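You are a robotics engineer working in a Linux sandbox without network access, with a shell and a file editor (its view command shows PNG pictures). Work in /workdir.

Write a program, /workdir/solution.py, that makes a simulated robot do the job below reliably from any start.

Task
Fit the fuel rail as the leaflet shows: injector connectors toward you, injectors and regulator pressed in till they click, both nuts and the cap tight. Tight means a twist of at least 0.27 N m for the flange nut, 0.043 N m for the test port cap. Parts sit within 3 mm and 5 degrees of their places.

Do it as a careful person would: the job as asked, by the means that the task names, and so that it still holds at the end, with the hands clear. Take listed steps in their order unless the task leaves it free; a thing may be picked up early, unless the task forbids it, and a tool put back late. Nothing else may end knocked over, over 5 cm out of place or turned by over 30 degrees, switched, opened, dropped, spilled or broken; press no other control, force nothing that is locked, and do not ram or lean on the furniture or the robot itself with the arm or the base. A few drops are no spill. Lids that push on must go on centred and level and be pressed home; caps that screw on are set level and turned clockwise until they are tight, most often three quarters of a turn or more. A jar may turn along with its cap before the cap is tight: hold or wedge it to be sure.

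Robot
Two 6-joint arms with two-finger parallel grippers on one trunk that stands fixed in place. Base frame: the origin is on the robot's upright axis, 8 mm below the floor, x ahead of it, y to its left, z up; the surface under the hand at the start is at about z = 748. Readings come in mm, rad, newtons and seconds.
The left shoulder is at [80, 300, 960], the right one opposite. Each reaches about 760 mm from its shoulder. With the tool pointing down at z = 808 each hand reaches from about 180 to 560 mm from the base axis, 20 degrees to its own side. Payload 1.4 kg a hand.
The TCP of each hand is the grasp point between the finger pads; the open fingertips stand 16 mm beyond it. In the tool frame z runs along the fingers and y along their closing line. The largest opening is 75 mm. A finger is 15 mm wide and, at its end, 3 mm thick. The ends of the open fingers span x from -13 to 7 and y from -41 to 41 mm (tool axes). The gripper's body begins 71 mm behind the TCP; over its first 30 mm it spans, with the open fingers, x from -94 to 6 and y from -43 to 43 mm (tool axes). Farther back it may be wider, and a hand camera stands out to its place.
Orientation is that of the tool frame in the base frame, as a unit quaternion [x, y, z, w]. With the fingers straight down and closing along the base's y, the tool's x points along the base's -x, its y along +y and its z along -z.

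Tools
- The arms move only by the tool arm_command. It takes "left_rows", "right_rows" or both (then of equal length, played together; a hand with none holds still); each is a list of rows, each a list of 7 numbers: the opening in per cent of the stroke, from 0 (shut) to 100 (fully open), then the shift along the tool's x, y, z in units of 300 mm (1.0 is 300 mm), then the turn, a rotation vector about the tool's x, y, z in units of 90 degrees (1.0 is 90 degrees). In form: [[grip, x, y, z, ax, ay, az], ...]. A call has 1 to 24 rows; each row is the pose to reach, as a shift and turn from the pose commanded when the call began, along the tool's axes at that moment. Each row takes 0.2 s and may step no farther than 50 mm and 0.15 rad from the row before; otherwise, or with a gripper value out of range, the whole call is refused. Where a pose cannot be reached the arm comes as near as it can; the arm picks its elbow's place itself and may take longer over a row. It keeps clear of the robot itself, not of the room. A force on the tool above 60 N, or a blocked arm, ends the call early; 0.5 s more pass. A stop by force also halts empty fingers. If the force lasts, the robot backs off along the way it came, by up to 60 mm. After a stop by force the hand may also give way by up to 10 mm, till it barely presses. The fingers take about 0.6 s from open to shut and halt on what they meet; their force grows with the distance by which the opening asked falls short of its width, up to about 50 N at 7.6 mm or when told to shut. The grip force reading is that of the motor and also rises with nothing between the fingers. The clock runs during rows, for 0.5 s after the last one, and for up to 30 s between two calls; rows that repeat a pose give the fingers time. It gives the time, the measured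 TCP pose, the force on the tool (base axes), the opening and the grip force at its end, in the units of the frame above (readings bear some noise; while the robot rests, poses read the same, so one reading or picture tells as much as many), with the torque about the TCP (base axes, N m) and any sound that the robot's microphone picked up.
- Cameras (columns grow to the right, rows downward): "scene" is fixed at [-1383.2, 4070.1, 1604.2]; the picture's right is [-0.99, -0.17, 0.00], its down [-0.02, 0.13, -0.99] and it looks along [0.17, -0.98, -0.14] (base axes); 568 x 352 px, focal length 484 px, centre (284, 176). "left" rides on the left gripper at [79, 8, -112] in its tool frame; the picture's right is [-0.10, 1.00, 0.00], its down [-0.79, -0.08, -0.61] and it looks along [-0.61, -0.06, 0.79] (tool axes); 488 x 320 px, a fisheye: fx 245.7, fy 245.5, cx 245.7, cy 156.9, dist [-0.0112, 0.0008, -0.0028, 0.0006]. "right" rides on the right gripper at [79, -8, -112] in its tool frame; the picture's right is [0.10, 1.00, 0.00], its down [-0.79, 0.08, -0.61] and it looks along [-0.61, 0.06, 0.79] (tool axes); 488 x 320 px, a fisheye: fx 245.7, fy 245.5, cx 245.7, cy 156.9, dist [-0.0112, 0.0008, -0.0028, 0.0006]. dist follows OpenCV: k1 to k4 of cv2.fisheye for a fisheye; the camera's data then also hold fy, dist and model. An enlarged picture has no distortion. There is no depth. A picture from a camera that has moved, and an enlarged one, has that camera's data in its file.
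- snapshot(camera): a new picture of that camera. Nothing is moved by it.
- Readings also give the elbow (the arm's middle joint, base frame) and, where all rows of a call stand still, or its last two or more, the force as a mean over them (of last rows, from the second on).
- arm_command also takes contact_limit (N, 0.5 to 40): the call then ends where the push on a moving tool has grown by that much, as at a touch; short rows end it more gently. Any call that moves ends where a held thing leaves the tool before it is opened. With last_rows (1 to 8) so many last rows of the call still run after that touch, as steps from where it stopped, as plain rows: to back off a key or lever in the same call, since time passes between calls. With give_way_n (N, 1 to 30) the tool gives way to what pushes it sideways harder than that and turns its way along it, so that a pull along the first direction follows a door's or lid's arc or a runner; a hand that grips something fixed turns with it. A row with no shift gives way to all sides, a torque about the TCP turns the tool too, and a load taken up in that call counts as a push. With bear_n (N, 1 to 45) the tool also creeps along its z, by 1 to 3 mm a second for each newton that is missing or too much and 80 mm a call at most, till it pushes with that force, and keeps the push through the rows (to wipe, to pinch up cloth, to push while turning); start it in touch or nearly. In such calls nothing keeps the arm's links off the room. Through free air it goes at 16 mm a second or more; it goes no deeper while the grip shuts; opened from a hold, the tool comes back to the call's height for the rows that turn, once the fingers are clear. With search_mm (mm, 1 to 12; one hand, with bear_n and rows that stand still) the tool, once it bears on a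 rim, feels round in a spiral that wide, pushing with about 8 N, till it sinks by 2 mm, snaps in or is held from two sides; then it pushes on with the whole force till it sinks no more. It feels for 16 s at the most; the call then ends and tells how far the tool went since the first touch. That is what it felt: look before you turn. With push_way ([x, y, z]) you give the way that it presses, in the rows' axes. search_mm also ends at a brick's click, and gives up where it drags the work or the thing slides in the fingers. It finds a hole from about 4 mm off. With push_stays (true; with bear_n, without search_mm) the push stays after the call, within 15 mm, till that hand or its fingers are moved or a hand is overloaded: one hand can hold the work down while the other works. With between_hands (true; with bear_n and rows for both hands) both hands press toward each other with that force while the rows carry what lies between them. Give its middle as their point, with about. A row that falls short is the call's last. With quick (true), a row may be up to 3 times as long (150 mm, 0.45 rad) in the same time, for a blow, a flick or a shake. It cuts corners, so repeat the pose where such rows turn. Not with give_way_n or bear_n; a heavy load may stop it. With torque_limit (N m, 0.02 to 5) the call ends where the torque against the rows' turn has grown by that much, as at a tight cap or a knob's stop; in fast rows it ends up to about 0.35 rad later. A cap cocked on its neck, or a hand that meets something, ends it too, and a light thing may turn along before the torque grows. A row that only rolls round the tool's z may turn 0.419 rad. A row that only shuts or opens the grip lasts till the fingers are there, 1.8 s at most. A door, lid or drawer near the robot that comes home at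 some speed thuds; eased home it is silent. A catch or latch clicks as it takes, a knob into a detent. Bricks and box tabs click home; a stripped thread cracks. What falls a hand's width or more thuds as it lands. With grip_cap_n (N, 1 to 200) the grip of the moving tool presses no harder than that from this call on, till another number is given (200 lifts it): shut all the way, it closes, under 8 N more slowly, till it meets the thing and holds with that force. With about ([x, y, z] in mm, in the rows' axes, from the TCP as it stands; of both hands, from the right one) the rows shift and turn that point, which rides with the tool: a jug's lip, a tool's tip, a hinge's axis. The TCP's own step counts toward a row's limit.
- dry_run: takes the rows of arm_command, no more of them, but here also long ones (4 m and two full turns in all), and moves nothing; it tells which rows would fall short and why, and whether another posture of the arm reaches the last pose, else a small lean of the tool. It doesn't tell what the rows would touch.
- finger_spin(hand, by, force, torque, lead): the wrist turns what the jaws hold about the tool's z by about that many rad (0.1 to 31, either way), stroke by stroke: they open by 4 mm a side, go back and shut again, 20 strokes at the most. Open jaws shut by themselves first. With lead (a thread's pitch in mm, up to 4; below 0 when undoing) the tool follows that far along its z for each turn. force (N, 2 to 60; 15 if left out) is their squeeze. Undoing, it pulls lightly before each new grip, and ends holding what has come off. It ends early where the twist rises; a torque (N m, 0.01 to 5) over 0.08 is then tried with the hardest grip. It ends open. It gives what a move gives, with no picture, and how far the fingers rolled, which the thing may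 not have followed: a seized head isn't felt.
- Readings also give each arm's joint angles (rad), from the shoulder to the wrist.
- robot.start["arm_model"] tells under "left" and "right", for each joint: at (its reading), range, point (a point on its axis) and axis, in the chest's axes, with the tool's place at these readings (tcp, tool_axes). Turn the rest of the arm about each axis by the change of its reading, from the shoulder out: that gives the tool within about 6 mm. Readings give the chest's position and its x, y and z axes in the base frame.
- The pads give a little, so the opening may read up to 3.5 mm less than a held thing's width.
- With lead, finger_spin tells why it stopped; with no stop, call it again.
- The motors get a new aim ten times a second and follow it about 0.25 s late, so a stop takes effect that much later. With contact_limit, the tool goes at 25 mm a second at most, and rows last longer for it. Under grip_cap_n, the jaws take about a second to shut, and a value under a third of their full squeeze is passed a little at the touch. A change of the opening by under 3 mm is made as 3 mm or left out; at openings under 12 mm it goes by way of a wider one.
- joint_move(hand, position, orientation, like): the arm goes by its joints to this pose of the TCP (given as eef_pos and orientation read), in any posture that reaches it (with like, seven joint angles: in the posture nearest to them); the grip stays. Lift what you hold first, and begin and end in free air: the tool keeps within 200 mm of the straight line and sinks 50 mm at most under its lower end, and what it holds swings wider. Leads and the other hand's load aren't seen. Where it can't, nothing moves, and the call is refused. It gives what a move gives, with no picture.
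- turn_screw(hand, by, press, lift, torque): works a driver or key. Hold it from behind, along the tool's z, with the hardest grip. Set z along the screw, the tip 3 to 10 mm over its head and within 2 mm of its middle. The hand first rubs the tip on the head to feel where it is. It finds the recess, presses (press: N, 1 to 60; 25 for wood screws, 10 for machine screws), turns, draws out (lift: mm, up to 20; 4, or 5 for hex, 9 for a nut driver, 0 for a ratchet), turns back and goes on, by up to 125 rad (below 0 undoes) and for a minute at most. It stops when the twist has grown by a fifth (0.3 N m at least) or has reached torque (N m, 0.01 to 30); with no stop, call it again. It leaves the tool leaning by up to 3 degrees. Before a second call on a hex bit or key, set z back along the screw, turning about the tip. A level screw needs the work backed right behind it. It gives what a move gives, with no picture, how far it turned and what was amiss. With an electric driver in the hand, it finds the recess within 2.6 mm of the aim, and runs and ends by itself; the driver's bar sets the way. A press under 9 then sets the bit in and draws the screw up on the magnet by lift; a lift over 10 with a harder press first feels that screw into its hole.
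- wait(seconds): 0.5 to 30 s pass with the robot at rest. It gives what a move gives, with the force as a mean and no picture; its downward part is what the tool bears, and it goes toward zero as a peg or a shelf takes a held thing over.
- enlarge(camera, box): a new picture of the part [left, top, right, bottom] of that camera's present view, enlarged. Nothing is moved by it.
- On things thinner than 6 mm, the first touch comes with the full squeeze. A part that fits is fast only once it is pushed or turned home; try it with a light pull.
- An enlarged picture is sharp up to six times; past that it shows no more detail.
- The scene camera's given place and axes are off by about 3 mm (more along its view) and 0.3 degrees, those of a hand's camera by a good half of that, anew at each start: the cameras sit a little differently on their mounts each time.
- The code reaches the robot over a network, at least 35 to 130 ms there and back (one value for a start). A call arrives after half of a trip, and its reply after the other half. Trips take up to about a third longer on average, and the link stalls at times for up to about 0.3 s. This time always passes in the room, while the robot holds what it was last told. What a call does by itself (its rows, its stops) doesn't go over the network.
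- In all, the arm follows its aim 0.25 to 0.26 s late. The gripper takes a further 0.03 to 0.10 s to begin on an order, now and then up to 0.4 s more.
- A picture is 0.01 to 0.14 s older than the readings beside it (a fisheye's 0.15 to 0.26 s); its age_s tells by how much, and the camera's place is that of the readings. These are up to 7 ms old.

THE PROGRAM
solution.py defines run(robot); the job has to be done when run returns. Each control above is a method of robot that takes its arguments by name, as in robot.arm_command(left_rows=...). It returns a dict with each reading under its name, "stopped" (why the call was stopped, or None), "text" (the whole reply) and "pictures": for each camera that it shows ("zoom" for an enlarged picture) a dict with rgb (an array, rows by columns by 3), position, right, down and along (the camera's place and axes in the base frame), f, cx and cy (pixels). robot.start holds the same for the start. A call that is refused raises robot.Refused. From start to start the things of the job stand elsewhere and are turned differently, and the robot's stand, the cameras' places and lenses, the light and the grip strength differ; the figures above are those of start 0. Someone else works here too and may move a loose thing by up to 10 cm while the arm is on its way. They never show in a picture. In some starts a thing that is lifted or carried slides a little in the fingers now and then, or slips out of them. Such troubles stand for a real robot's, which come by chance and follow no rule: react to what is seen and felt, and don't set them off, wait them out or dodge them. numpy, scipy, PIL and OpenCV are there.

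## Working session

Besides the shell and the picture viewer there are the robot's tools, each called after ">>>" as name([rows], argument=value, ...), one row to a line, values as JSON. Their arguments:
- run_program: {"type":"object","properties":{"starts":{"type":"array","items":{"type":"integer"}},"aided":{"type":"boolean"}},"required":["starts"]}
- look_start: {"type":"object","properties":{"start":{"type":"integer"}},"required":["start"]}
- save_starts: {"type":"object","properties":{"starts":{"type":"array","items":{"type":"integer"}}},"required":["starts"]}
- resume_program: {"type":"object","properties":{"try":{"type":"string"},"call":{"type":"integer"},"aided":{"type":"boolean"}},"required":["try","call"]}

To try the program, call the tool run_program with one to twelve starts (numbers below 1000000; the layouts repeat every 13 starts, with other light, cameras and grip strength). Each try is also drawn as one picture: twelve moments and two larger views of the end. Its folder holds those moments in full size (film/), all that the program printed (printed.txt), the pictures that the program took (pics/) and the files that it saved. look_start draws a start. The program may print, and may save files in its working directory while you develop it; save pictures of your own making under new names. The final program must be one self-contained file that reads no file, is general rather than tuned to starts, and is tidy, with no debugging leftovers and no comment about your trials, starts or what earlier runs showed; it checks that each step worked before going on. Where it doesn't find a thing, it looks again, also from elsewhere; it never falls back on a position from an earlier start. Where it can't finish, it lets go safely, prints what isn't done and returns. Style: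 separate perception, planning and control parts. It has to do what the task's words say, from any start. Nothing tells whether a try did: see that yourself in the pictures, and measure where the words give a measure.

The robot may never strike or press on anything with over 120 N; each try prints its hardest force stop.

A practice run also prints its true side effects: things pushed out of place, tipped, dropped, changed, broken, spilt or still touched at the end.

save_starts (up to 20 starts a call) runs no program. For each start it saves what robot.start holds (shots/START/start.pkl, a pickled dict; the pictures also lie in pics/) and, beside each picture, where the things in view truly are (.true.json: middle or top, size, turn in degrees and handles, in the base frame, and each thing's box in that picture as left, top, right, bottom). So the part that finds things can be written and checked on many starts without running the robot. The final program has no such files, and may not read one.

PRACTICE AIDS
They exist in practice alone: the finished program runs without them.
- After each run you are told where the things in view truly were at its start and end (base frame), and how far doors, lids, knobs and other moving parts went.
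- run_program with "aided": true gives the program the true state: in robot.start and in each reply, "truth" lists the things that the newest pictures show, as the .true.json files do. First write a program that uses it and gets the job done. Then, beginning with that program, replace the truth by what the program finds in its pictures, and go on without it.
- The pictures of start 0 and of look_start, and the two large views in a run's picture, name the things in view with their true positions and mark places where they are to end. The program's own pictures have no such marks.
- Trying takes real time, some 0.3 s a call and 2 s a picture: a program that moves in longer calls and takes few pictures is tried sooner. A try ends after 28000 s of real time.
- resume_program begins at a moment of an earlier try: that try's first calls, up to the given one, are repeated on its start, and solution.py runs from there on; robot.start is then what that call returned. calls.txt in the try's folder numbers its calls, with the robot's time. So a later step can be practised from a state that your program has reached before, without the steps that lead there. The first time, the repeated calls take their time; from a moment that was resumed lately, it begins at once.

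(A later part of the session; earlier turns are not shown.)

```bash
cd /workdir && cat src/i_control.py src/j_survey.py dev/build.py dev/wrap.py dev/x1.py
```

```text
# =============================================================================
# Control
# =============================================================================

class Setback(Exception):
    """A step didn't work; the job looks again and tries once more."""


def eased(total):
    """Progress from 0 to 1 after each row, for a way of total full-speed rows."""
    count = 1
    while True:
        rows = np.arange(count)
        speeds = np.minimum(np.minimum(0.45 * (rows + 1), 0.1 * 2.0 ** np.minimum(rows[::-1], 5)), 1)
        if speeds.sum() >= total:
            return np.cumsum(speeds) / speeds.sum()
        count += 1


class Arm:
    """Moves one arm to true poses in spite of its soft joints and their friction.

    Each joint trails its command by a dead band, on the side given by its last motion;
    the command leads by as much.  The upright joint also has play that its reading doesn't show.
    What is left over near the work is taken up by a trim.
    """

    DEAD_BAND = np.array([0.21, 0.24, 0.24, 0.55, 0.53, 0.53]) * DEG
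    PLAY = 0.16 * DEG
    REVERSAL = 0.12 * DEG
    STIFFNESS = np.array([320.0, 320.0, 320.0, 40.0, 40.0, 40.0]) * 1000    # N mm per rad
    READING_NOISE = np.r_[[0.0005] * 6, [0.15] * 3, [0.0008] * 3]

    def __init__(self, robot, side):
        self.robot, self.side, self.kinematics = robot, side, Kinematics(side)
        self.lens, self.column = robot.start['pictures'][side], None
        self._read(robot.start)
        camera = pose(self.lens['position'], rotation(rotation_vector(
            np.column_stack([self.lens[axis] for axis in ('right', 'down', 'along')]))))
        self.model = ArmModel(self.kinematics, self.q, inverse(self.kinematics.forward(self.q)) @ camera)
        self.asked = FULL_OPENING
        self._restart()

    def _restart(self):
        self.intended, self.called, self.command = self.q, self.q, self.kinematics.forward(self.q)
        self.way, self.preload, self.trim = np.zeros(6), np.zeros(6), np.zeros(3)

    def _read(self, reply):
        side, sign = self.side, self.kinematics.sign
        angles = reply[side + '_joint angles']
        q = np.array([-sign * angles[0], angles[1], angles[3] - np.pi / 2, angles[4],
                      sign * (angles[5] - np.pi / 2), -sign * angles[6]])
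        read = pose(reply[side + '_eef_pos'], Rotation.from_quat(reply[side + '_orientation']).as_matrix())
        system = np.vstack([np.eye(6), self.kinematics.jacobian(q)]) / self.READING_NOISE[:, None]
        misses = np.r_[np.zeros(6), difference(read, self.kinematics.forward(q))] / self.READING_NOISE
        self.q = q + np.linalg.lstsq(system, misses, rcond=None)[0]
        if self.column is not None:
            self.q[0] = np.clip(self.column, self.q[0] - self.PLAY, self.q[0] + self.PLAY)
        self.column = self.q[0]
        self.width, self.text = reply[side + '_width'], reply['text']
        self.force = np.array(reply.get(side + '_mean force', reply[side + '_force']))
        self.torque = np.array(reply[side + '_wrist_torque'])

    @property
    def tool(self):
        return self.model.tool(self.q)

    @property
    def intended_tool(self):
        return self.model.tool(self.intended)

    def shortfall(self, point=ORIGIN):
        """From where a point of the tool is to where it was meant to be."""
        return carry(self.intended_tool, point) - carry(self.tool, point)

    def _lead(self, q, preload):
        """The pose to command so that the joints go on to q."""
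        way = np.clip(self.way + (q - self.intended) / self.REVERSAL, -1, 1)
        if way[0] * self.way[0] < 0:
            self.column = self.intended[0] + self.q[0] - self.called[0]
        self.way, self.intended, self.preload = way, q, preload
        return shifted(self.kinematics.forward(q + way * self.DEAD_BAND + preload), self.trim)

    def play(self, path, openings=None, preloads=0.0, **options):
        """Runs through rows of joint readings, with the fingers' openings and the joints' preloads."""
        openings = np.broadcast_to(self.asked if openings is None else openings, len(path))
        preloads, heard = np.broadcast_to(preloads, np.shape(path)), ''
        for first in range(0, len(path), 24):
            self.called = self.intended
            chunk = np.array(list(map(self._lead, path[first:first + 24], preloads[first:])))
            steps = inverse(self.command) @ chunk
            rows = np.column_stack([100 * openings[first:first + 24] / FULL_OPENING, place_of(steps) / 300,
                                    rotation_vector(axes_of(steps)) / (np.pi / 2)])
            reply = self.robot.arm_command(**{self.side + '_rows': rows.tolist()}, **options)
            self._read(reply)
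            self.command, self.asked, heard = chunk[-1], openings[first + len(chunk) - 1], heard + self.text
            if reply['stopped'] or 'out of reach' in self.text:
                self._restart()
                raise Setback(f'the {self.side} arm was stopped: {reply["stopped"] or "out of reach"}')
        self.text = heard

    def _paced(self, path, pace):
        """Rows along a finely sampled path, of at most pace mm or its equal in turning."""
        steps = difference(*(self.kinematics.forward(part) for part in (path[1:], path[:-1])))
        cost = np.maximum(length(steps[:, :3]), 340 * length(steps[:, 3:])) / pace
        progress = np.r_[0, np.cumsum(cost + 1e-9)]
        marks = eased(progress[-1]) * progress[-1]
        return np.column_stack([np.interp(marks, progress, joint) for joint in path.T])

    def travel(self, route, opening=None, pace=33.0):
        """Goes by the joints through free air, and learns where the robot takes its command to be."""
        legs = [self._paced(np.linspace(a, b, 30), pace) for a, b in zip([self.intended, *route], route)]
        self.trim = np.zeros(3)
        self.play(np.vstack(legs + [route[-1]]), opening)
        self.intended = (self.intended + self.q) / 2
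        self.command = self.kinematics.forward(self.intended + self.way * self.DEAD_BAND)

    def rows(self, tools, pace):
        path, margin = self.model.solve(tools)
        if margin[1:].min() < 0.012:
            raise Setback(f'the {self.side} arm cannot reach there')
        return self._paced(path, pace)

    def line(self, goal, pace=8.0, point=ORIGIN):
        """Rows that take a point of the tool on a straight line to where it is at the goal pose."""
        start = self.intended_tool @ pose(point)
        steps = np.linspace(0, 1, 16)[:, None] * difference(goal @ pose(point), start)
        return self.rows(nudged(start, steps) @ pose(-point), pace)

    def glide(self, goal, opening=None, pace=8.0, point=ORIGIN, trimming=0.0):
        """Goes on a straight line, making up for the given share of the present shortfall."""
        rows = self.line(goal, pace, point)
        self.trim = self.trim + trimming * np.clip(self.shortfall(point), -4, 4)
        self.play(np.vstack([rows, rows[-1]]), opening)

    def grip(self, opening, **options):
        self.play([self.intended] * 3, opening, self.preload, **options)

    def blank_picture(self, data):
        return Picture(data, self.model.camera(self.q), Thing('hand', hand_shape(round(self.width)), self.tool))

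    def look(self, points=None, margin=6.0):
        """A picture of all that the camera sees, or one enlarged on the points with a margin in mm."""
        if points is None:
            return self.blank_picture(self.robot.snapshot(camera=self.side)['pictures'][self.side])
        view = self.blank_picture(self.lens)
        pixels = np.clip(view.project(points), 0, view.size)
        low, high = pixels.min(axis=0), pixels.max(axis=0)
        half = (high - low) / 2 + margin * view.focal / length(points - view.eye).min()
        half = np.minimum(np.maximum(half.max(), 38), view.size / 2)
        middle = np.clip((low + high) / 2, half, view.size - half)
        box = [int(round(value)) for value in (*(middle - half), *(middle + half))]
        return self.blank_picture(self.robot.enlarge(camera=self.side, box=box)['pictures']['zoom'])
# =============================================================================
# The job
# =============================================================================

LANDMARKS = np.array([(0, y, BOSS_TOP + 1) for y in BOSS_Y] + [(STUD_X, y, STUD_TOP + 1) for y in STUD_Y]
                     + [(x, y, 58.5) for x in (-32, 100) for y in (-170, 0, 170)]
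                     + [(-64, y, 7) for y in (-200, 0, 200)])
STOCK = {'seal block': 1, 'parts block': 1, 'driver': 1, 'leaflet': 1, 'rail': 1, 'injector': 4, 'regulator': 1}


class Station:
    """The two arms and what they know of the table: moves them about and makes them look."""

    def __init__(self, robot):
        self.arms = {side: Arm(robot, side) for side in ('left', 'right')}
        self.world = World()
        self.calibration = Calibration({side: arm.model for side, arm in self.arms.items()})
        self.album, self.active = [], None

    @staticmethod
    def parking(arm):
        return np.array([0.45 * arm.kinematics.sign, 0.0, 0.0, 1.35, 0, 0])

    def router(self, arm):
        return Router(self.world, arm.model, self.world.without(), hand_balls(arm.asked))

    def park(self):
        if self.active:
            self.go(self.active, self.parking(self.active))
            self.active = None

    def go(self, arm, q):
        if arm is not self.active:
            self.park()
        self.active = arm
        route = self.router(arm).route(arm.intended, q)
        if route is None:
            raise Setback(f'the {arm.side} arm finds no way')
        arm.travel(route)

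    def gauge_camera(self, arm):
        views = []
        for opening in (14, 40, FULL_OPENING):
            arm.grip(opening)
            tips = carry(arm.tool, [(x, y * (opening / 2 + 14), z) for x, z in ((6, -35), (-25, 0), (6, 16))
                                    for y in (-1, 1)])
            views.append((arm.look(tips), arm.width))
        match = fit_mount(arm.model, arm.q, views)
        note('mount', views=views, match=match, mount=arm.model.mount, side=arm.side, q=arm.q)  #dev
        return match

    def sight_manifold(self, arm):
        pictures = [arm.look()]
        self.album.append((arm, arm.q, pictures[0]))
        if self.calibration.count(arm.side):
            pictures.append(arm.look(self.world.manifold.point(LANDMARKS), 15))
        found = self.calibration.sight(arm.side, arm.q, pictures)
        self.world.manifold = self.calibration.manifold
        dbg('sight', arm.side, found, arm.model.errors[:6] / DEG, arm.model.errors[6:12])  #dev
        note('sight', side=arm.side, q=arm.q, way=arm.way, lag=arm.kinematics.solve(arm.command)[0] - arm.q, pictures=pictures, found=found, sighting=self.calibration.sightings[-1:])  #dev
        return found

    def calibrate(self, arm):
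        sign = arm.kinematics.sign
        for q in ([-0.6, 0.35, -0.37, 1.4, 0, -0.3], [-0.8, 0.45, -0.5, 1.4, 0, -0.35], [-0.3, 0.25, -0.2, 1.35, 0, -0.2]):
            arm.travel([np.array(q) * [sign, 1, 1, 1, sign, sign]])
            if self.gauge_camera(arm) and self.sight_manifold(arm):
                break
        else:
            raise Setback('the manifold is not to be seen')
        self.world.things = [make('unknown', self.world.manifold.frame, 1.0)]
        cameras = [arm.model.camera(arm.q)]
        for _ in range(12):
            if self.calibration.count(arm.side) >= 8:
                break
            q, _ = plan_view(self.router(arm), arm.q, self.world.manifold.point(LANDMARKS), (270, 340, 420), cameras)
            self.go(arm, q)
            cameras.append(arm.model.camera(arm.q))
            self.sight_manifold(arm)
        self.park()

    def pictures(self):
        for arm, q, picture in self.album:
            picture.repose(arm.model.camera(q))
        return [picture for _, _, picture in self.album]

    def view(self, points, distances, earlier=(), steepness=0.0, arms=None):
        """Takes the best placed arm to where its camera sees the points, and returns that arm."""
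        options = []
        for arm in arms or self.arms.values():
            found = plan_view(self.router(arm), arm.intended, points, distances, earlier, steepness)
            if found:
                options.append((found[1] + 0.4 * (arm is self.active), arm, found[0]))
        if not options:
            raise Setback('there is no view of that place')
        _, arm, q = max(options, key=lambda option: option[0])
        self.go(arm, q)
        return arm

    def table_points(self, step, centre=ORIGIN, radius=np.inf):
        """A grid on what the arms can reach of the table."""
        points = level_grid((215, -700), (820, 700), step, self.world.table)
        reach = np.min([length(points - arm.kinematics.base) for arm in self.arms.values()], axis=0)
        near = (reach < 800) & (length((points - centre)[:, :2]) < radius)
        return self.world.ground(points[near & (self.world.manifold.local(points)[:, 0] < 240)])

    def cover(self, points, pictures, times):
        """Adds pictures until each point shows in so many of them, as far as that can be done."""
        things = self.world.solids()
        points = points[np.all([thing.distance(points) > 6 for thing in things], axis=0)]

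        def shown(picture):
            return picture.sees(points, things) & (length(points - picture.eye) < 470)

        counts = sum(map(shown, pictures), np.zeros(len(points), int))
        while (counts < times).any():
            left = points[counts < times]
            seed = left[np.argmax((length(left[:, None] - left) < 130).sum(axis=1))]
            patch = (length(points - seed) < 130) & (counts < times)
            earlier = [picture.camera for picture in pictures if picture.sees(seed[None], things)[0]]
            try:
                arm = self.view(points[patch][::patch.sum() // 20 + 1], (260, 330, 400), earlier, 0.5)
                pictures.append(arm.look())
                gained = shown(pictures[-1])
            except Setback:
                gained = np.zeros(len(points), bool)
            dbg('patch', seed, patch.sum(), len(left), gained[patch].sum())  #dev
            counts += gained + times * patch * (gained[patch].sum() < max(4, 0.2 * patch.sum()))
        return pictures

    def inspect(self, kind, spot):
        """Looks closely from several sides; the part of that kind at the spot, or None."""
        world, pictures, merit = self.world, [], 0.0
        size = SHAPES[kind].size.max() * world.scale
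        points = spot + ring_points(0.15 * size, (0, 0.1 * size), 6)
        while len(pictures) < 2 or 0.3 < merit < 0.62 and len(pictures) < 4:
            try:
                arm = self.view(points, (220, 280, 340), [picture.camera for picture in pictures], 1.2)
            except Setback:
                break
            pictures.append(arm.look(points, 0.55 * size + 8))
            fit, merit = (pose_injector(spot, pictures, world.scale, world.solids()) if kind == 'injector'
                          else pose_round(kind, spot, pictures, world.scale, world.solids()))
            merit *= world.clearance(fit.thing.balls(), [world.manifold] + world.of_kind(kind)) > -9
            dbg('inspect', kind, spot, arm.side, merit, fit.match, fit.count)  #dev
            note('inspect', kind=kind, spot=spot, pictures=pictures, thing=fit.thing, merit=merit, others=world.solids())  #dev
        return fit.thing if merit > 0.46 else None

    def spots(self, kind, pictures, centre, radius):
        """Where a part of that kind may be, the likeliest first."""
        world = self.world
        if kind == 'injector':
            spots = green_spots(pictures, world.table, world.solids(), 4)
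            return spots[length((spots - centre)[:, :2]) < radius]
        size = SHAPES[kind].size * world.scale
        places = self.table_points(size[0] / 9, centre, radius)
        colour = 'brass' if kind in ('regulator', 'nut') else 'dark'
        return round_spots(pictures, places + 0.45 * size.min() * Z, size[0] / 2, colour, world.solids(), 4)

    def hunt(self, kind, pictures, tried, centre=ORIGIN, radius=np.inf):
        """Finds one more part of that kind in the pictures and adds it to the world."""
        for spot in self.spots(kind, pictures, centre, radius):
            if all(length(spot - other) > 15 for other in tried):
                tried.append(spot)
                thing = self.inspect(kind, spot)
                if thing:
                    self.world.things.append(thing)
                    return thing
        return None

    def survey(self):
        """Finds all that is on the table, with more pictures for as long as something is missing."""
        world, pictures = self.world, self.pictures()
        for times in (1, 3, 5):
            self.cover(self.table_points(25) + 16 * Z, pictures, times)
            for kind in ('seal block', 'parts block', 'rail', 'driver', 'leaflet'):
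                if not world.of_kind(kind):
                    others = [world.manifold] + world.of_kind('seal block', 'parts block')
                    thing = find_standing(kind, pictures, world.manifold, others)
                    world.things += [thing, *load_of(thing)] if thing else []
            if world.of_kind('driver') and world.of_kind('leaflet'):
                world.of_kind('unknown')[0].frame = world.manifold.frame @ pose((150, 0, -90))
            tried = []
            while len(world.of_kind('injector')) < 4 and self.hunt('injector', pictures, tried):
                pass
            for block in world.of_kind('parts block'):
                upright = make('regulator', pose(block.point(REGULATOR_HOLE - SPIGOT * Z)), world.scale)
                views = best_views(pictures, upright.middle[None], world.solids(), 5)
                if not world.of_kind('regulator') and views and settle([upright], views, world.solids())[1] > 0.4:
                    world.things += filter(None, [self.inspect('regulator', upright.middle)])
            if not world.of_kind('regulator'):
                self.hunt('regulator', pictures, [])
            missing = [kind for kind, count in STOCK.items() if len(world.of_kind(kind)) < count]
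            dbg('missing', missing, len(pictures))  #dev
            if not missing:
                break
        self.album = []
        world.things = world.solids()[1:]
        return missing
"""build.py [final] [exp=dev/x.py] [state=RUN:CALL]"""
import sys,glob,re,base64,zlib
a=dict((x.split('=')+[1])[:2] for x in sys.argv[1:])
parts=[open(f).read().strip('\n') for f in sorted(glob.glob('/workdir/src/[a-z]_*.py'))]
s='\n\n\n'.join(parts)+'\n'
if 'final' in a:
    s=''.join(l for l in s.splitlines(True) if not l.rstrip().endswith('#dev'))
else:
    if 'def run(' not in s: s+='def run(robot): pass\n'
    s+=open('/workdir/dev/wrap.py').read()
    if 'exp' in a: s+=open(a['exp']).read()
    if 'state' in a:
        r,c=a['state'].split(':'); b=open(glob.glob(f'/workdir/runs/{r}*/state_{c}.pkl')[0],'rb').read()
        s+=f'\nSTATE=({c},{base64.b64encode(zlib.compress(b))!r})\n'
compile(s,'solution.py','exec'); open('/workdir/solution.py','w').write(s); print(len(s.splitlines()),'lines')


# ---- development wrapper ----
import pickle, io, time, traceback, base64, zlib
np.set_printoptions(precision=2, suppress=True, linewidth=170)
U6 = np.array([1, 1, 1, 57.3, 57.3, 57.3])
_print = print
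LOG, NOTES, CALLS = [], [], [0]
def dbg(*a):
    with open('dbg.txt', 'a') as f: _print(f'[{CALLS[0]}]', *a, file=f)
def print(*a):
    dbg(*a); _print(*a)
def _slim(r):
    o = {k: v for k, v in r.items() if k not in ('pictures',)}
    if r.get('pictures'): o['pictures'] = {k: {a: b for a, b in v.items() if a != 'rgb'} for k, v in r['pictures'].items()}
    return o
class Recorder:
    def __init__(s, robot):
        s.robot, s.start, s.Refused, s.truth = robot, robot.start, robot.Refused, robot.start.get('truth')
        LOG.append(dict(call=CALLS[0], name='start', reply=_slim(robot.start)))
    def __getattr__(s, name):
        def call(**kw):
            t = time.time()
            r = getattr(s.robot, name)(**kw)
            CALLS[0] += 1
            if r.get('truth'): s.truth = r['truth']
            for v in r.get('pictures', {}).values(): v['call'] = CALLS[0]
            LOG.append(dict(call=CALLS[0], name=name, kw=kw, reply=_slim(r), wall=time.time() - t))
            x = [l for l in r['text'].split('\n') if l and not re.match(r'(t:|left_|right_|chest|left joints|right joints)', l)]
            if name not in ('snapshot', 'enlarge') and (x or r.get('stopped')): dbg('TEXT', r.get('stopped'), x)
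            return r
        return call
class _P(pickle.Pickler):
    def persistent_id(s, o):
        if isinstance(o, Recorder) or type(o).__name__ == 'Recorder': return 'robot'
        if isinstance(o, type) and globals().get(o.__name__) is o: return 'c:' + o.__name__
        if isinstance(o, Shape):
            for k, v in SHAPES.items():
                if v is o: return 's:' + k
        if isinstance(o, np.ndarray) and o.dtype == np.uint8 and o.size > 20000: return 'z:%d,%d' % o.shape[:2]
class _U(pickle.Unpickler):
    robot = None
    def persistent_load(s, k):
        if k == 'robot': return s.robot
        if k[0] == 'z': return np.zeros((*map(int, k[2:].split(',')), 3), np.uint8)
        return globals()[k[2:]] if k[0] == 'c' else SHAPES[k[2:]]
def dumps(o):
    b = io.BytesIO(); _P(b).dump(o); return b.getvalue()
def loads(b, robot=None):
    u = _U(io.BytesIO(b)); u.robot = robot; return u.load()
def note(tag, **kw):
    NOTES.append(dumps(dict(tag=tag, call=CALLS[0], **kw)))
def checkpoint(job, label=''):
    open(f'state_{CALLS[0]}.pkl', 'wb').write(dumps(job)); dbg('CHECKPOINT', CALLS[0], label, 'cpu %.0f' % time.process_time())
_pic_init = Picture.__init__
def _pic(s, data, camera, hand):
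    _pic_init(s, data, camera, hand); s.call = data.get('call')
Picture.__init__ = _pic
Picture.__getstate__ = lambda s: {k: ({} if k in ('_smooth', '_fields') else v) for k, v in s.__dict__.items() if k != 'unhidden'}
STATE = None
_run = run
def run(robot):
    t = time.time()
    if STATE: CALLS[0] = STATE[0]
    rec = Recorder(robot)
    try:
        if 'experiment' in globals(): experiment(rec, loads(zlib.decompress(base64.b64decode(STATE[1])), rec) if STATE else None)
        elif STATE: loads(zlib.decompress(base64.b64decode(STATE[1])), rec).run()
        else: _run(rec)
    except Exception:
        dbg(traceback.format_exc()[-2500:]); _print('CRASH', traceback.format_exc().splitlines()[-1][:150])
    dbg('wall %.0f cpu %.0f calls wall %.0f' % (time.time() - t, time.process_time(), sum(e.get('wall', 0) for e in LOG)))
    pickle.dump((LOG, NOTES), open('log.pkl', 'wb'))

def experiment(robot, job):
    S = Station(robot)
    for arm in S.arms.values(): arm.travel([S.parking(arm)])
    for arm in S.arms.values(): S.calibrate(arm)
    checkpoint(S, 'calibrated')
    S.survey(); S.park()
    checkpoint(S, 'surveyed')
```

```bash
cd /workdir && cat src/f_search.py dev/vt.py dev/feas.py dev/fake.py dev/par.sh; ls runs | tail -20; ls runs/025_start17
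```

```text
TABLE_LOW, TABLE_HIGH = np.array([180.0, -790.0]), np.array([940.0, 790.0])


class PlanView:
    """The pictures' edges as seen from straight above, sharp for what lies at one height."""

    STEP, PADDED = 2.0, (900, 500)

    def __init__(self, pictures, z):
        self.places = level_grid(TABLE_LOW, TABLE_HIGH, self.STEP, z)
        self.size = tuple(((TABLE_HIGH - TABLE_LOW) // self.STEP + 1).astype(int)[::-1])
        total, weights = np.zeros(self.size + (4,), np.float32), np.zeros(self.size, np.float32)
        for picture in pictures:
            pixels, sight = picture.project(self.places), picture.eye - self.places
            weight = picture.shows(pixels) * np.clip(sight[:, 2] * 300 ** 2 / length(sight) ** 3, 0, 1) ** 2
            weight = cv2.erode(weight.reshape(self.size).astype(np.float32), np.ones((3, 3)))
            image = picture.sample(picture.smooth(0.7), pixels).reshape(self.size + (3,))
            total += edge_directions(image) * weight[..., None]
            weights += weight
        self.field = spread_edges(total / (weights[..., None] + 0.02), 1.5)
        self.spectrum = fft.rfft2(self.field, self.PADDED, axes=(0, 1))

    def matches(self, thing, height, yaws, allowed, count):
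        """The thing at the places and yaws at which its level edges of that height match best."""
        edges = thing.shape.edges
        edges = edges[(np.abs(edges[:, 2] - height) < 1) & (np.abs(edges[:, 5]) < 0.01) & (edges[:, 8] == 0)]
        best, best_yaw = np.zeros(len(self.places)), np.zeros(len(self.places))
        for yaw in yaws:
            points, run = (part @ rot(2, yaw).T for part in (edges[:, :3] * thing.scale, edges[:, 3:6]))
            template = np.zeros(self.PADDED + (4,), np.float32)
            column, row = np.rint(-points[:, :2] / self.STEP).astype(int).T
            np.add.at(template, (row, column), edge_pattern(run) / len(edges))
            scores = fft.irfft2(np.einsum('ijk,ijk->ij', self.spectrum, fft.rfft2(template, axes=(0, 1))))
            scores = scores[:self.size[0], :self.size[1]].ravel()
            best_yaw[scores > best] = yaw
            best = np.maximum(best, scores)
        rows = np.argsort(-best)[:40000]
        rows = rows[allowed(self.places[rows])]
        return [thing.at(pose(self.places[i] - height * thing.scale * Z, rot(2, best_yaw[i])))
                for i in rows[summits(self.places[rows], best[rows], 12, count)]]


def in_the_way(thing, eye, target, radius=60.0):
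    """Whether the thing comes near enough to the line of sight to hide something at the target."""
    return thing.distance(np.linspace(eye, target, 12), 2 * radius).min() < radius


def best_views(pictures, points, others, count):
    """The pictures that show most of the points, from near and from above."""
    merits = []
    for picture in pictures:
        sight = picture.eye - points.mean(axis=0)
        merits.append(picture.sees(points, others, 3).mean() * (0.3 + unit(sight)[2]) / length(sight))
    return [pictures[i] for i in np.argsort(merits)[::-1][:count] if merits[i] > 0]


def upright_doubt(shift, yaw_deg):
    """Covariance of the pose of a thing that stands on a known surface."""
    return spread((shift, shift, 0.7), (0.2, 0.2, yaw_deg))


def load_of(block):
    """The small parts at their spots on a block."""
    spots = {'seal block': [('seal', spot) for spot in SEAL_SPOTS],
             'parts block': [('spacer', spot) for spot in SPACER_SPOTS] + [('nut', spot) for spot in NUT_SPOTS]
             + [('cap', CAP_SPOT)]}.get(block.kind, [])
    return [make(kind, pose(block.point(spot), axes_of(block.frame)), block.scale) for kind, spot in spots]


def find_standing(kind, pictures, manifold, others):
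    """Searches the table for one of the big things; None if it isn't seen."""
    height, colour, rise, least = {
        'seal block': (SEAL_BLOCK_TOP, None, 0, 0.45), 'parts block': (PARTS_BLOCK_TOP, None, 0, 0.45),
        'rail': (BAR_TOP, 'blue', -6, 0.4), 'driver': (STAND_TOP, 'orange', 75, 0.25), 'leaflet': (0, None, 0, 0.3)}[kind]
    leaflet = kind == 'leaflet'

    def allowed(places):
        local = manifold.local(places)
        behind = (local[:, 0] > PLATE[1][0] + 30) & (np.abs(local[:, 1]) < 350)
        free = np.all([thing.distance(places) > 5 for thing in others], axis=0)
        if colour:
            tint = tint_share(pictures, places + rise * manifold.scale * Z, others, colour)
            free &= tint >= 0.4 * tint.max()
        return free & (behind | (not leaflet))

    plan = PlanView(pictures, manifold.place[2] + height * manifold.scale)
    starts = plan.matches(make(kind, np.eye(4), 0.93 if leaflet else manifold.scale), height,
                          (np.arange(-45, 46, 2) if leaflet else np.arange(0, 360, 3)) * DEG, allowed, 5)
    if leaflet:
        starts = [make(kind, start.frame, scale) for start in starts for scale in (0.88, 0.93, 0.98)]
    else:
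        starts += [start.at(start.frame @ pose(axes=rot(2, np.pi))) for start in starts]
    found = []
    for start in starts:
        views = best_views(pictures, start.point(start.shape.edges[::40, :3]), others, 6)
        if views:
            fit = fit_edges(start, views, upright_doubt(10, 3), others, blurs=(3, 2, 1, 0.8))
            parts = [fit_edges(part, views, upright_doubt(2, 20), blurs=(1.5, 0.8)).match for part in load_of(fit.thing)]
            found.append((min(1, fit.count / 200) * np.mean([fit.match] * (len(parts) + 1) + parts), fit.thing))
    dbg(kind, np.array([f[0] for f in found]))  #dev
    score, thing = max(found, key=lambda pair: pair[0], default=(0, None))
    return thing if score > least else None


def seen_share(pictures, places, others, evidence):
    """The mean of evidence(picture, pixels, distances) over the pictures that show each place."""
    total, count = np.zeros(len(places)), np.zeros(len(places))
    for picture in pictures:
        distances = length(places - picture.eye)
        rows = np.flatnonzero(picture.shows(picture.project(places)) & (distances < 600))
        rows = rows[picture.sees(places[rows], others, hand=False)]
        weight = np.minimum(330 / distances[rows], 1) ** 2
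        total[rows] += weight * evidence(picture, picture.project(places[rows]), distances[rows])
        count[rows] += weight
    return total / (count + 0.7)


def tint_share(pictures, places, others, colour):
    return seen_share(pictures, places, others, lambda picture, pixels, _: picture.sample(
        cv2.GaussianBlur(picture.tint(colour), (0, 0), 3), pixels))


def green_spots(pictures, table, others, count):
    """Places above the table that look green in all pictures, the clearest first."""
    places = []
    for picture in pictures:
        _, _, sizes, middles = cv2.connectedComponentsWithStats((picture.tint('green') > 0.5).astype(np.uint8))
        rays = picture.rays(middles[1:][sizes[1:, 4] > 5])
        rays = rays[rays[:, 2] < -0.2]
        places += [picture.eye + rays * (table + z - picture.eye[2]) / rays[:, 2:] for z in range(8, 130, 3)]
    places = np.vstack(places)
    places = places[((places[:, :2] > TABLE_LOW) & (places[:, :2] < TABLE_HIGH)).all(axis=1)]
    places = places[np.all([thing.distance(places) > 3 for thing in others], axis=0)]
    scores = tint_share(pictures, places, others, 'green')
    dbg('green', scores[summits(places, scores, 30, count)])  #dev
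    return places[summits(places, scores - 0.2, 30, count)]


def round_spots(pictures, places, radius, colour, others, count):
    """The places at which a ball of that colour shows best in all pictures."""
    angles = np.arange(16) * np.pi / 8
    ring = np.column_stack([np.cos(angles), np.sin(angles)])
    pattern = np.column_stack([np.cos(2 * angles), np.sin(2 * angles)]) / len(ring)

    def outline(picture, pixels, distances):
        rim = pixels[:, None] + (radius * picture.focal[0] / distances)[:, None, None] * ring
        tint = picture.sample(picture.tint(colour), (rim + pixels[:, None]) / 2).mean(axis=1)
        return tint * np.maximum(dot(picture.sample(picture.edge_field(1.5)[..., :2], rim), pattern), 0).sum(axis=1)

    places = places[np.all([thing.distance(places) > 0.7 * radius for thing in others], axis=0)]
    scores = seen_share(pictures, places, others, outline)
    dbg('round', scores[summits(places, scores, 1.5 * radius, count)])  #dev
    return places[summits(places, scores, 1.5 * radius, count)]


def attitudes(tilts_deg, turns, rolls=1):
    """Rotations that tip a thing by the tilts toward evenly spaced sides, rolled about its own axis."""
    return np.array([rot(2, 2 * np.pi * turn / count) @ rot(1, tilt) @ rot(2, 2 * np.pi * roll / rolls)
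                     for tilt in np.array(tilts_deg) * DEG for count in [max(1, round(turns * np.sin(tilt)))]
                     for turn in range(count) for roll in range(rolls)])


def settle(starts, pictures, others, merit=lambda fit: fit.match):
    """The best of the edge fits from several starts, with its merit."""
    per_mm = np.mean([picture.focal[0] / length(starts[0].place - picture.eye) for picture in pictures])
    others = [thing for thing in others if any(in_the_way(thing, picture.eye, starts[0].middle) for picture in pictures)]

    def ranked(things, blurs=(3, 2, 1.5, 1, 0.6, 0.4, 0.3)):
        fits = [fit_edges(thing, pictures, spread_at(spread(4, 12), thing.place - thing.middle), others,
                          np.maximum(per_mm * np.array(blurs), 0.8), slack=2.5) for thing in things]
        return sorted(((fit, merit(fit) * min(1, fit.count / 50)) for fit in fits), key=lambda pair: -pair[1])

    best = ranked([fit.thing for fit, _ in ranked(starts, (3, 2, 1.5))[:4]])[0][0].thing
    steps = np.random.default_rng(0).normal(size=(6, 6)) * [2, 2, 2, 0.15, 0.15, 0.15]
    return ranked([best] + [best.at(shifted(turned_about(best.frame, best.middle, rotation(step[3:])), step[:3]))
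                            for step in steps])[0]


def green_pixels(picture, spot, others):
    """Some of the green pixels round a spot that belong to none of the others."""
    pixels = 4 * np.argwhere(picture.tint('green')[::4, ::4] > 0.7)[:, ::-1]
    pixels = pixels[length(np.cross(picture.rays(pixels), spot - picture.eye)) < 35]
    for thing in others:
        if thing.kind == 'injector':
            pixels = pixels[length(np.cross(picture.rays(pixels), thing.point(INJECTOR_CORE[2]) - picture.eye)) > 22]
    return pixels[::len(pixels) // 40 + 1]


def pose_injector(spot, pictures, scale, others):
    """The injector whose green part is at the spot, from its colours and then its edges."""
    depths = [picture.depth(others) for picture in pictures]
    greens = [green_pixels(picture, spot, others) for picture in pictures]
    floor = others[0].place[2]

    def colours(frames):
        spine = placed(frames, ring_points(0, range(3, 78, 6), 1) * scale)
        gaps = np.minimum(others[0].distance(spine.reshape(-1, 3), 5).reshape(len(frames), -1), spine[..., 2] - floor)
        total = np.minimum(gaps - 2, 0).sum(axis=-1) / 20
        for picture, green in zip(pictures, greens):
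            pixels = picture.project(placed(frames, INJECTOR_CORE * scale))
            misses = length(pixels[:, None] - green[:, None]).min(axis=-1) * length(spot - picture.eye) / picture.focal[0]
            total -= np.clip((misses / scale - 12) / 5, 0, 1).sum(axis=-1) / (len(green) + 1) / len(pictures)
        for colour, points, weight in (('green', INJECTOR_GREEN, 0.6), ('red', INJECTOR_RED, 0.3),
                                       ('dark', INJECTOR_DARK, 0.3)):
            points = placed(frames, points * scale)
            for picture, depth in zip(pictures, depths):
                pixels = picture.project(points)
                hidden = ~picture.inside(pixels) | (picture.sample(depth, pixels / 4) < length(points - picture.eye) - 2)
                hidden |= (colour != 'green') & (picture.sample(picture.tint('green'), pixels) > 0.5)
                tint = np.where(hidden, 0.4, picture.sample(picture.tint(colour), pixels))
                total += weight * tint.mean(axis=-1) / len(pictures)
        return total

    def unlike(frames, scores, apart, count):
        marks = (axes_of(frames) @ [[0, -0.7], [0, 0], [1, 0]]).reshape(-1, 6)
        return frames[summits(marks, scores + 9, apart, count)]

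    middle = pose(-INJECTOR_GREEN.mean(axis=0) * scale)
    frames = pose(spot, attitudes(np.arange(0, 181, 15), 24, 12))
    frames = unlike(frames, colours(frames @ middle), 0.5, 70)
    random = np.random.default_rng(0)
    for size in (1.5, 1.2, 1, 0.8, 0.6, 0.4, 0.3):
        steps = random.normal(size=(40 * len(frames), 6)) * size * [2.5, 2.5, 2.5, 0.1, 0.1, 0.1]
        steps[:len(frames)] = 0
        trials = nudged(np.tile(frames, (40, 1, 1)), steps)
        scores = colours(trials @ middle).reshape(40, -1)
        frames = trials.reshape(40, -1, 4, 4)[scores.argmax(axis=0), np.arange(len(frames))]
    starts = [make('injector', frame @ middle, scale) for frame in unlike(frames, scores.max(axis=0), 0.4, 12)]
    return settle(starts, pictures, others, lambda fit: (2 * fit.match + colours(fit.thing.frame[None])[0]) / 3)


def pose_round(kind, spot, pictures, scale, others):
    """The turned part whose middle is near the spot, however it lies."""
    ticks = np.arange(-6, 7, 3.0)
    shifts = np.stack(np.meshgrid(ticks, ticks, ticks), axis=-1).reshape(-1, 3)
    starts = []
    for axes in attitudes((0, 75, 90, 105, 180) if kind == 'regulator' else (0, 90, 180), 20):
        guess = make(kind, pose(spot, axes) @ pose(-SHAPES[kind].middle * scale), scale)
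        scores = sweep(guess, pictures, guess.place + shifts, 2, tile=1e4, samples=40)
        starts.append((scores.max(), guess.at(shifted(guess.frame, shifts[scores.argmax()]))))
    starts.sort(key=lambda start: -start[0])
    return settle([start for _, start in starts[:6]], pictures, others)
import pickle,glob,sys,os,time
for f in sorted(glob.glob('/workdir/src/[a-z]_*.py')): exec(compile(open(f).read(),f,'exec'))
exec(open('/workdir/dev/mounts.py').read())
np.set_printoptions(precision=2,suppress=True,linewidth=170)
def loadlog(n): return pickle.load(open(glob.glob(f'/workdir/runs/{n}*/log.pkl')[0],'rb'))
def sheet(ims,cols,sc=1,labels=None,name='a',flip=False):
    out=[]
    for k,im in enumerate(ims):
        im=im[...,::-1] if im.ndim==3 else np.dstack([im]*3)
        if flip: im=im[::-1,::-1]
        im=cv2.resize(np.ascontiguousarray(im),None,fx=sc,fy=sc,interpolation=cv2.INTER_AREA if sc<1 else cv2.INTER_CUBIC)
        if labels is not None: cv2.putText(im,str(labels[k]),(3,14),0,.5,(0,255,255),1)
        out.append(im)
    H=max(i.shape[0] for i in out); W=max(i.shape[1] for i in out); rows=-(-len(out)//cols); M=np.zeros((rows*H,cols*W,3),np.uint8)
    for k,i in enumerate(out): M[k//cols*H:k//cols*H+i.shape[0],k%cols*W:k%cols*W+i.shape[1]]=i
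    cv2.imwrite(f'/workdir/pics/{name}.png',M)
def readcam(d): return pose(d['position'],Rotation.from_matrix(np.stack([d['right'],d['down'],d['along']],1)).as_matrix())
def readtool(st,side): return pose(st[side+'_eef_pos'],Rotation.from_quat(st[side+'_orientation']).as_matrix())
def overlay(pic,things,others=(),sc=1.5,pitch=5,handmask=False):
    im=cv2.resize(pic.rgb,None,fx=sc,fy=sc,interpolation=cv2.INTER_CUBIC)
    for t in things:
        tr=EdgeTrace(pic,t,[o for o in (*things,*others) if o is not t],pitch)
        for u,v in tr.pixels: cv2.circle(im,(int(((u+.5)*sc-.5)*16),int(((v+.5)*sc-.5)*16)),12,(255,0,0),-1,cv2.LINE_AA,4)
    if handmask:
        g=np.stack(np.meshgrid(np.arange(im.shape[1]),np.arange(im.shape[0])),-1).reshape(-1,2)
        m=np.isfinite(pic.hand.first_hit(pic.eye,pic.rays((g+.5)/sc-.5))).reshape(im.shape[:2]).astype(np.uint8)
        im[m!=cv2.erode(m,np.ones((2,2)))]=(0,255,0)
    return im

def run(robot): pass
_p0=print
exec(open('/workdir/dev/wrap.py').read())
print=_p0
def dbg(*a): print(*a)
def checkpoint(*a): pass
class Run:
    def __init__(s,n):
        s.dir=glob.glob(f'/workdir/runs/{n}'+('' if n.endswith('/') else '*'))[0]; s.log,N=pickle.load(open(s.dir+'/log.pkl','rb')); s.notes=[loads(b) for b in N]; s.by={e['call']:e for e in s.log}
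    def rgb(s,call):
        F=sorted(glob.glob(s.dir+'/pics/*.png'),key=lambda f:int(os.path.basename(f).split('_')[0])); C=[e['call'] for e in s.log if e['name'] in('snapshot','enlarge')]
        return cv2.imread(F[C.index(call)-len(C)])[...,::-1].copy()
    def fill(s,p):
        if getattr(p,'call',None) is not None: p.rgb=s.rgb(p.call)
        return p
    def tagged(s,tag): return [n for n in s.notes if n['tag']==tag]
    def state(s,c=None):
        C=sorted(int(re.findall(r'state_(\d+)',f)[0]) for f in glob.glob(s.dir+'/state_*'))
        return loads(open(f'{s.dir}/state_{C[-1] if c is None else c}.pkl','rb').read())
    def truth(s,upto=10**9):
        T=[]
        for e in s.log:
            if e['call']>upto: break
            for t in e['reply'].get('truth') or []:
                T=[u for u in T if not(u['name']==t['name'] and length(np.subtract(u['centre'],t['centre']))<8)]+[t]
        return T
def survey(n):
    R=Run(('020' if n<2 else '021')+f'_start{n}/'); S=R.state()
    P=[R.fill(p) for p in S.pictures()]
    return R,S,P
def crop(p,c,half=45,out=120):
    u=p.project(np.array(c,float)); h=half*p.focal[0]/length(c-p.eye)
    A=np.array([[out/2/h,0,out/2-u[0]*out/2/h],[0,out/2/h,out/2-u[1]*out/2/h]])
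    return cv2.warpAffine(p.rgb,A,(out,out),flags=cv2.INTER_CUBIC)
NAMES={'injector seal':'seal','fuel rail':'rail','rail spacer':'spacer','green injector':'injector','flange nut':'nut','pressure regulator':'regulator','test port cap':'cap','injector block':'seal block','rail parts block':'parts block','leaflet':'leaflet','nut driver stand':'driver'}
def allpics(R,S,upto=10**9):
    out=[]; last={}
    for e in R.log:
        if 'left_joint angles' in e['reply']: last=e['reply']
        if e['name']=='snapshot' and e['call']<=upto:
            arm=S.arms[e['kw']['camera']]; arm.column=None; arm._read(last); d=dict(e['reply']['pictures'][arm.side]); d['rgb']=R.rgb(e['call']); out.append(arm.blank_picture(d))
    return out
exec(open('/workdir/dev/vt.py').read())
def desc(part,hops):
    o=[]; f=part.frame
    for h in hops:
        a,b=f@h.take_grip,h.goal@h.put_grip; f=h.goal
        ti=lambda T:'%d/%d'%(angle_between(axis_of(T),-Z)/DEG,np.arcsin(abs(T[2,1]))/DEG)
        o.append(f"{h.side[0].upper()}"+(f"w{h.width/part.scale:.0f}" if part.kind in('injector','regulator') else '')+f"({ti(a)}>{ti(b)})"+('' if h.final else ('up' if h.goal[2,2]>.9 else 'ly')+'%d,%d'%tuple(h.goal[:2,3])))
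    return ' '.join(o)
def study(n):
    S=loads(open(f'/workdir/dev/world{n}.pkl','rb').read()); W=S.world; M=W.manifold; models={k:a.model for k,a in S.arms.items()}; t=time.time()
    at=lambda *p:pose(M.point(p),axes_of(M.frame))
    far=lambda f:-min(length((place_of(f)-m.kinematics.base)[:2]) for m in models.values())
    for kind,seats in (('seal',[at(0,y,66.1) for y in BOSS_Y]),('injector',[at(0,y,57.7) for y in BOSS_Y]),('spacer',[at(STUD_X,y,POST_TOP) for y in STUD_Y]),('rail',[at(0,0,122)]),('nut',[at(STUD_X,y,150) for y in STUD_Y]),('cap',[at(0,PORT_Y,165)]),('regulator',[at(0,SOCKET_Y,157)])):
        parts=sorted(W.of_kind(kind),key=lambda p:p.place[0]); out=[]
        for seat,part in zip(sorted(seats,key=far),parts):
            if kind in os.environ.get('K',kind):
                c,h=Relay(W,models,part,[seat@pose(axes=rot(2,k*15*DEG)) for k in range(4 if kind=='nut' else 1)]).plan()
                if c>1.8: out.append(f'{c:.1f} '+desc(part,h)+('' if h else str(part.middle.astype(int))))
            part.frame=seat
        if out: print(n,kind,' | '.join(out))
    print(n,'%.0fs'%(time.time()-t))
for n in sys.argv[1:]:
    if int(n)<12: study(n)
class Fake:
    """kinematic stand-in: perfect tracking, black pictures"""
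    Refused=RuntimeError
    def __init__(s,arms):
        s.cmd={k:a.command for k,a in arms.items()}; s.width={k:a.width for k,a in arms.items()}; s.lens={k:a.lens for k,a in arms.items()}; s.rows=0; s.calls=0
        for a in arms.values(): a.robot=s; a.DEAD_BAND=np.zeros(6)
    def reply(s):
        r=dict(stopped=None,text='')
        for k,T in s.cmd.items():
            kin=Kinematics(k); q=kin.solve(T)[0]; sg=kin.sign
            r.update({k+'_eef_pos':place_of(T),k+'_orientation':Rotation.from_matrix(axes_of(T)).as_quat(),k+'_width':s.width[k],k+'_force':np.zeros(3),k+'_wrist_torque':np.zeros(3),k+'_joint angles':[-sg*q[0],q[1],0,q[2]+np.pi/2,q[3],sg*q[4]+np.pi/2,-sg*q[5]]})
        return r
    def arm_command(s,**kw):
        for k in s.cmd:
            if k+'_rows' in kw:
                r=np.array(kw[k+'_rows']); P=s.cmd[k]@pose(r[:,1:4]*300,rotation(r[:,4:]*np.pi/2)); d=difference(P,np.concatenate([[s.cmd[k]],P[:-1]]))
                assert length(d[:,:3]).max()<50 and length(d[:,3:]).max()<.15,d
                s.cmd[k]=P[-1]; s.width[k]=r[-1,0]*.75; s.rows+=len(r); s.calls+=1
        return s.reply()
    def snapshot(s,camera): return dict(pictures={camera:s.lens[camera]})
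    def enlarge(s,camera,box): return dict(pictures={'zoom':s.lens[camera]})
export OMP_NUM_THREADS=1 OPENBLAS_NUM_THREADS=1
(python3 $1 0 1 2 3 4 5 6 > /tmp/a.txt 2>&1 & python3 $1 7 8 9 10 11 12 > /tmp/b.txt 2>&1; wait); cat /tmp/a.txt /tmp/b.txt
022_start19
022_start20
022_start21
022_start23
023_start26
023_start30
024_start26
024_start30
025_start13
025_start14
025_start15
025_start16
025_start17
025_start18
025_start19
025_start20
025_start21
025_start22
025_start23
025_start24
calls.txt
dbg.txt
film
film.png
log.pkl
pics
printed.txt
solution.py
state_136.pkl
state_70.pkl
```

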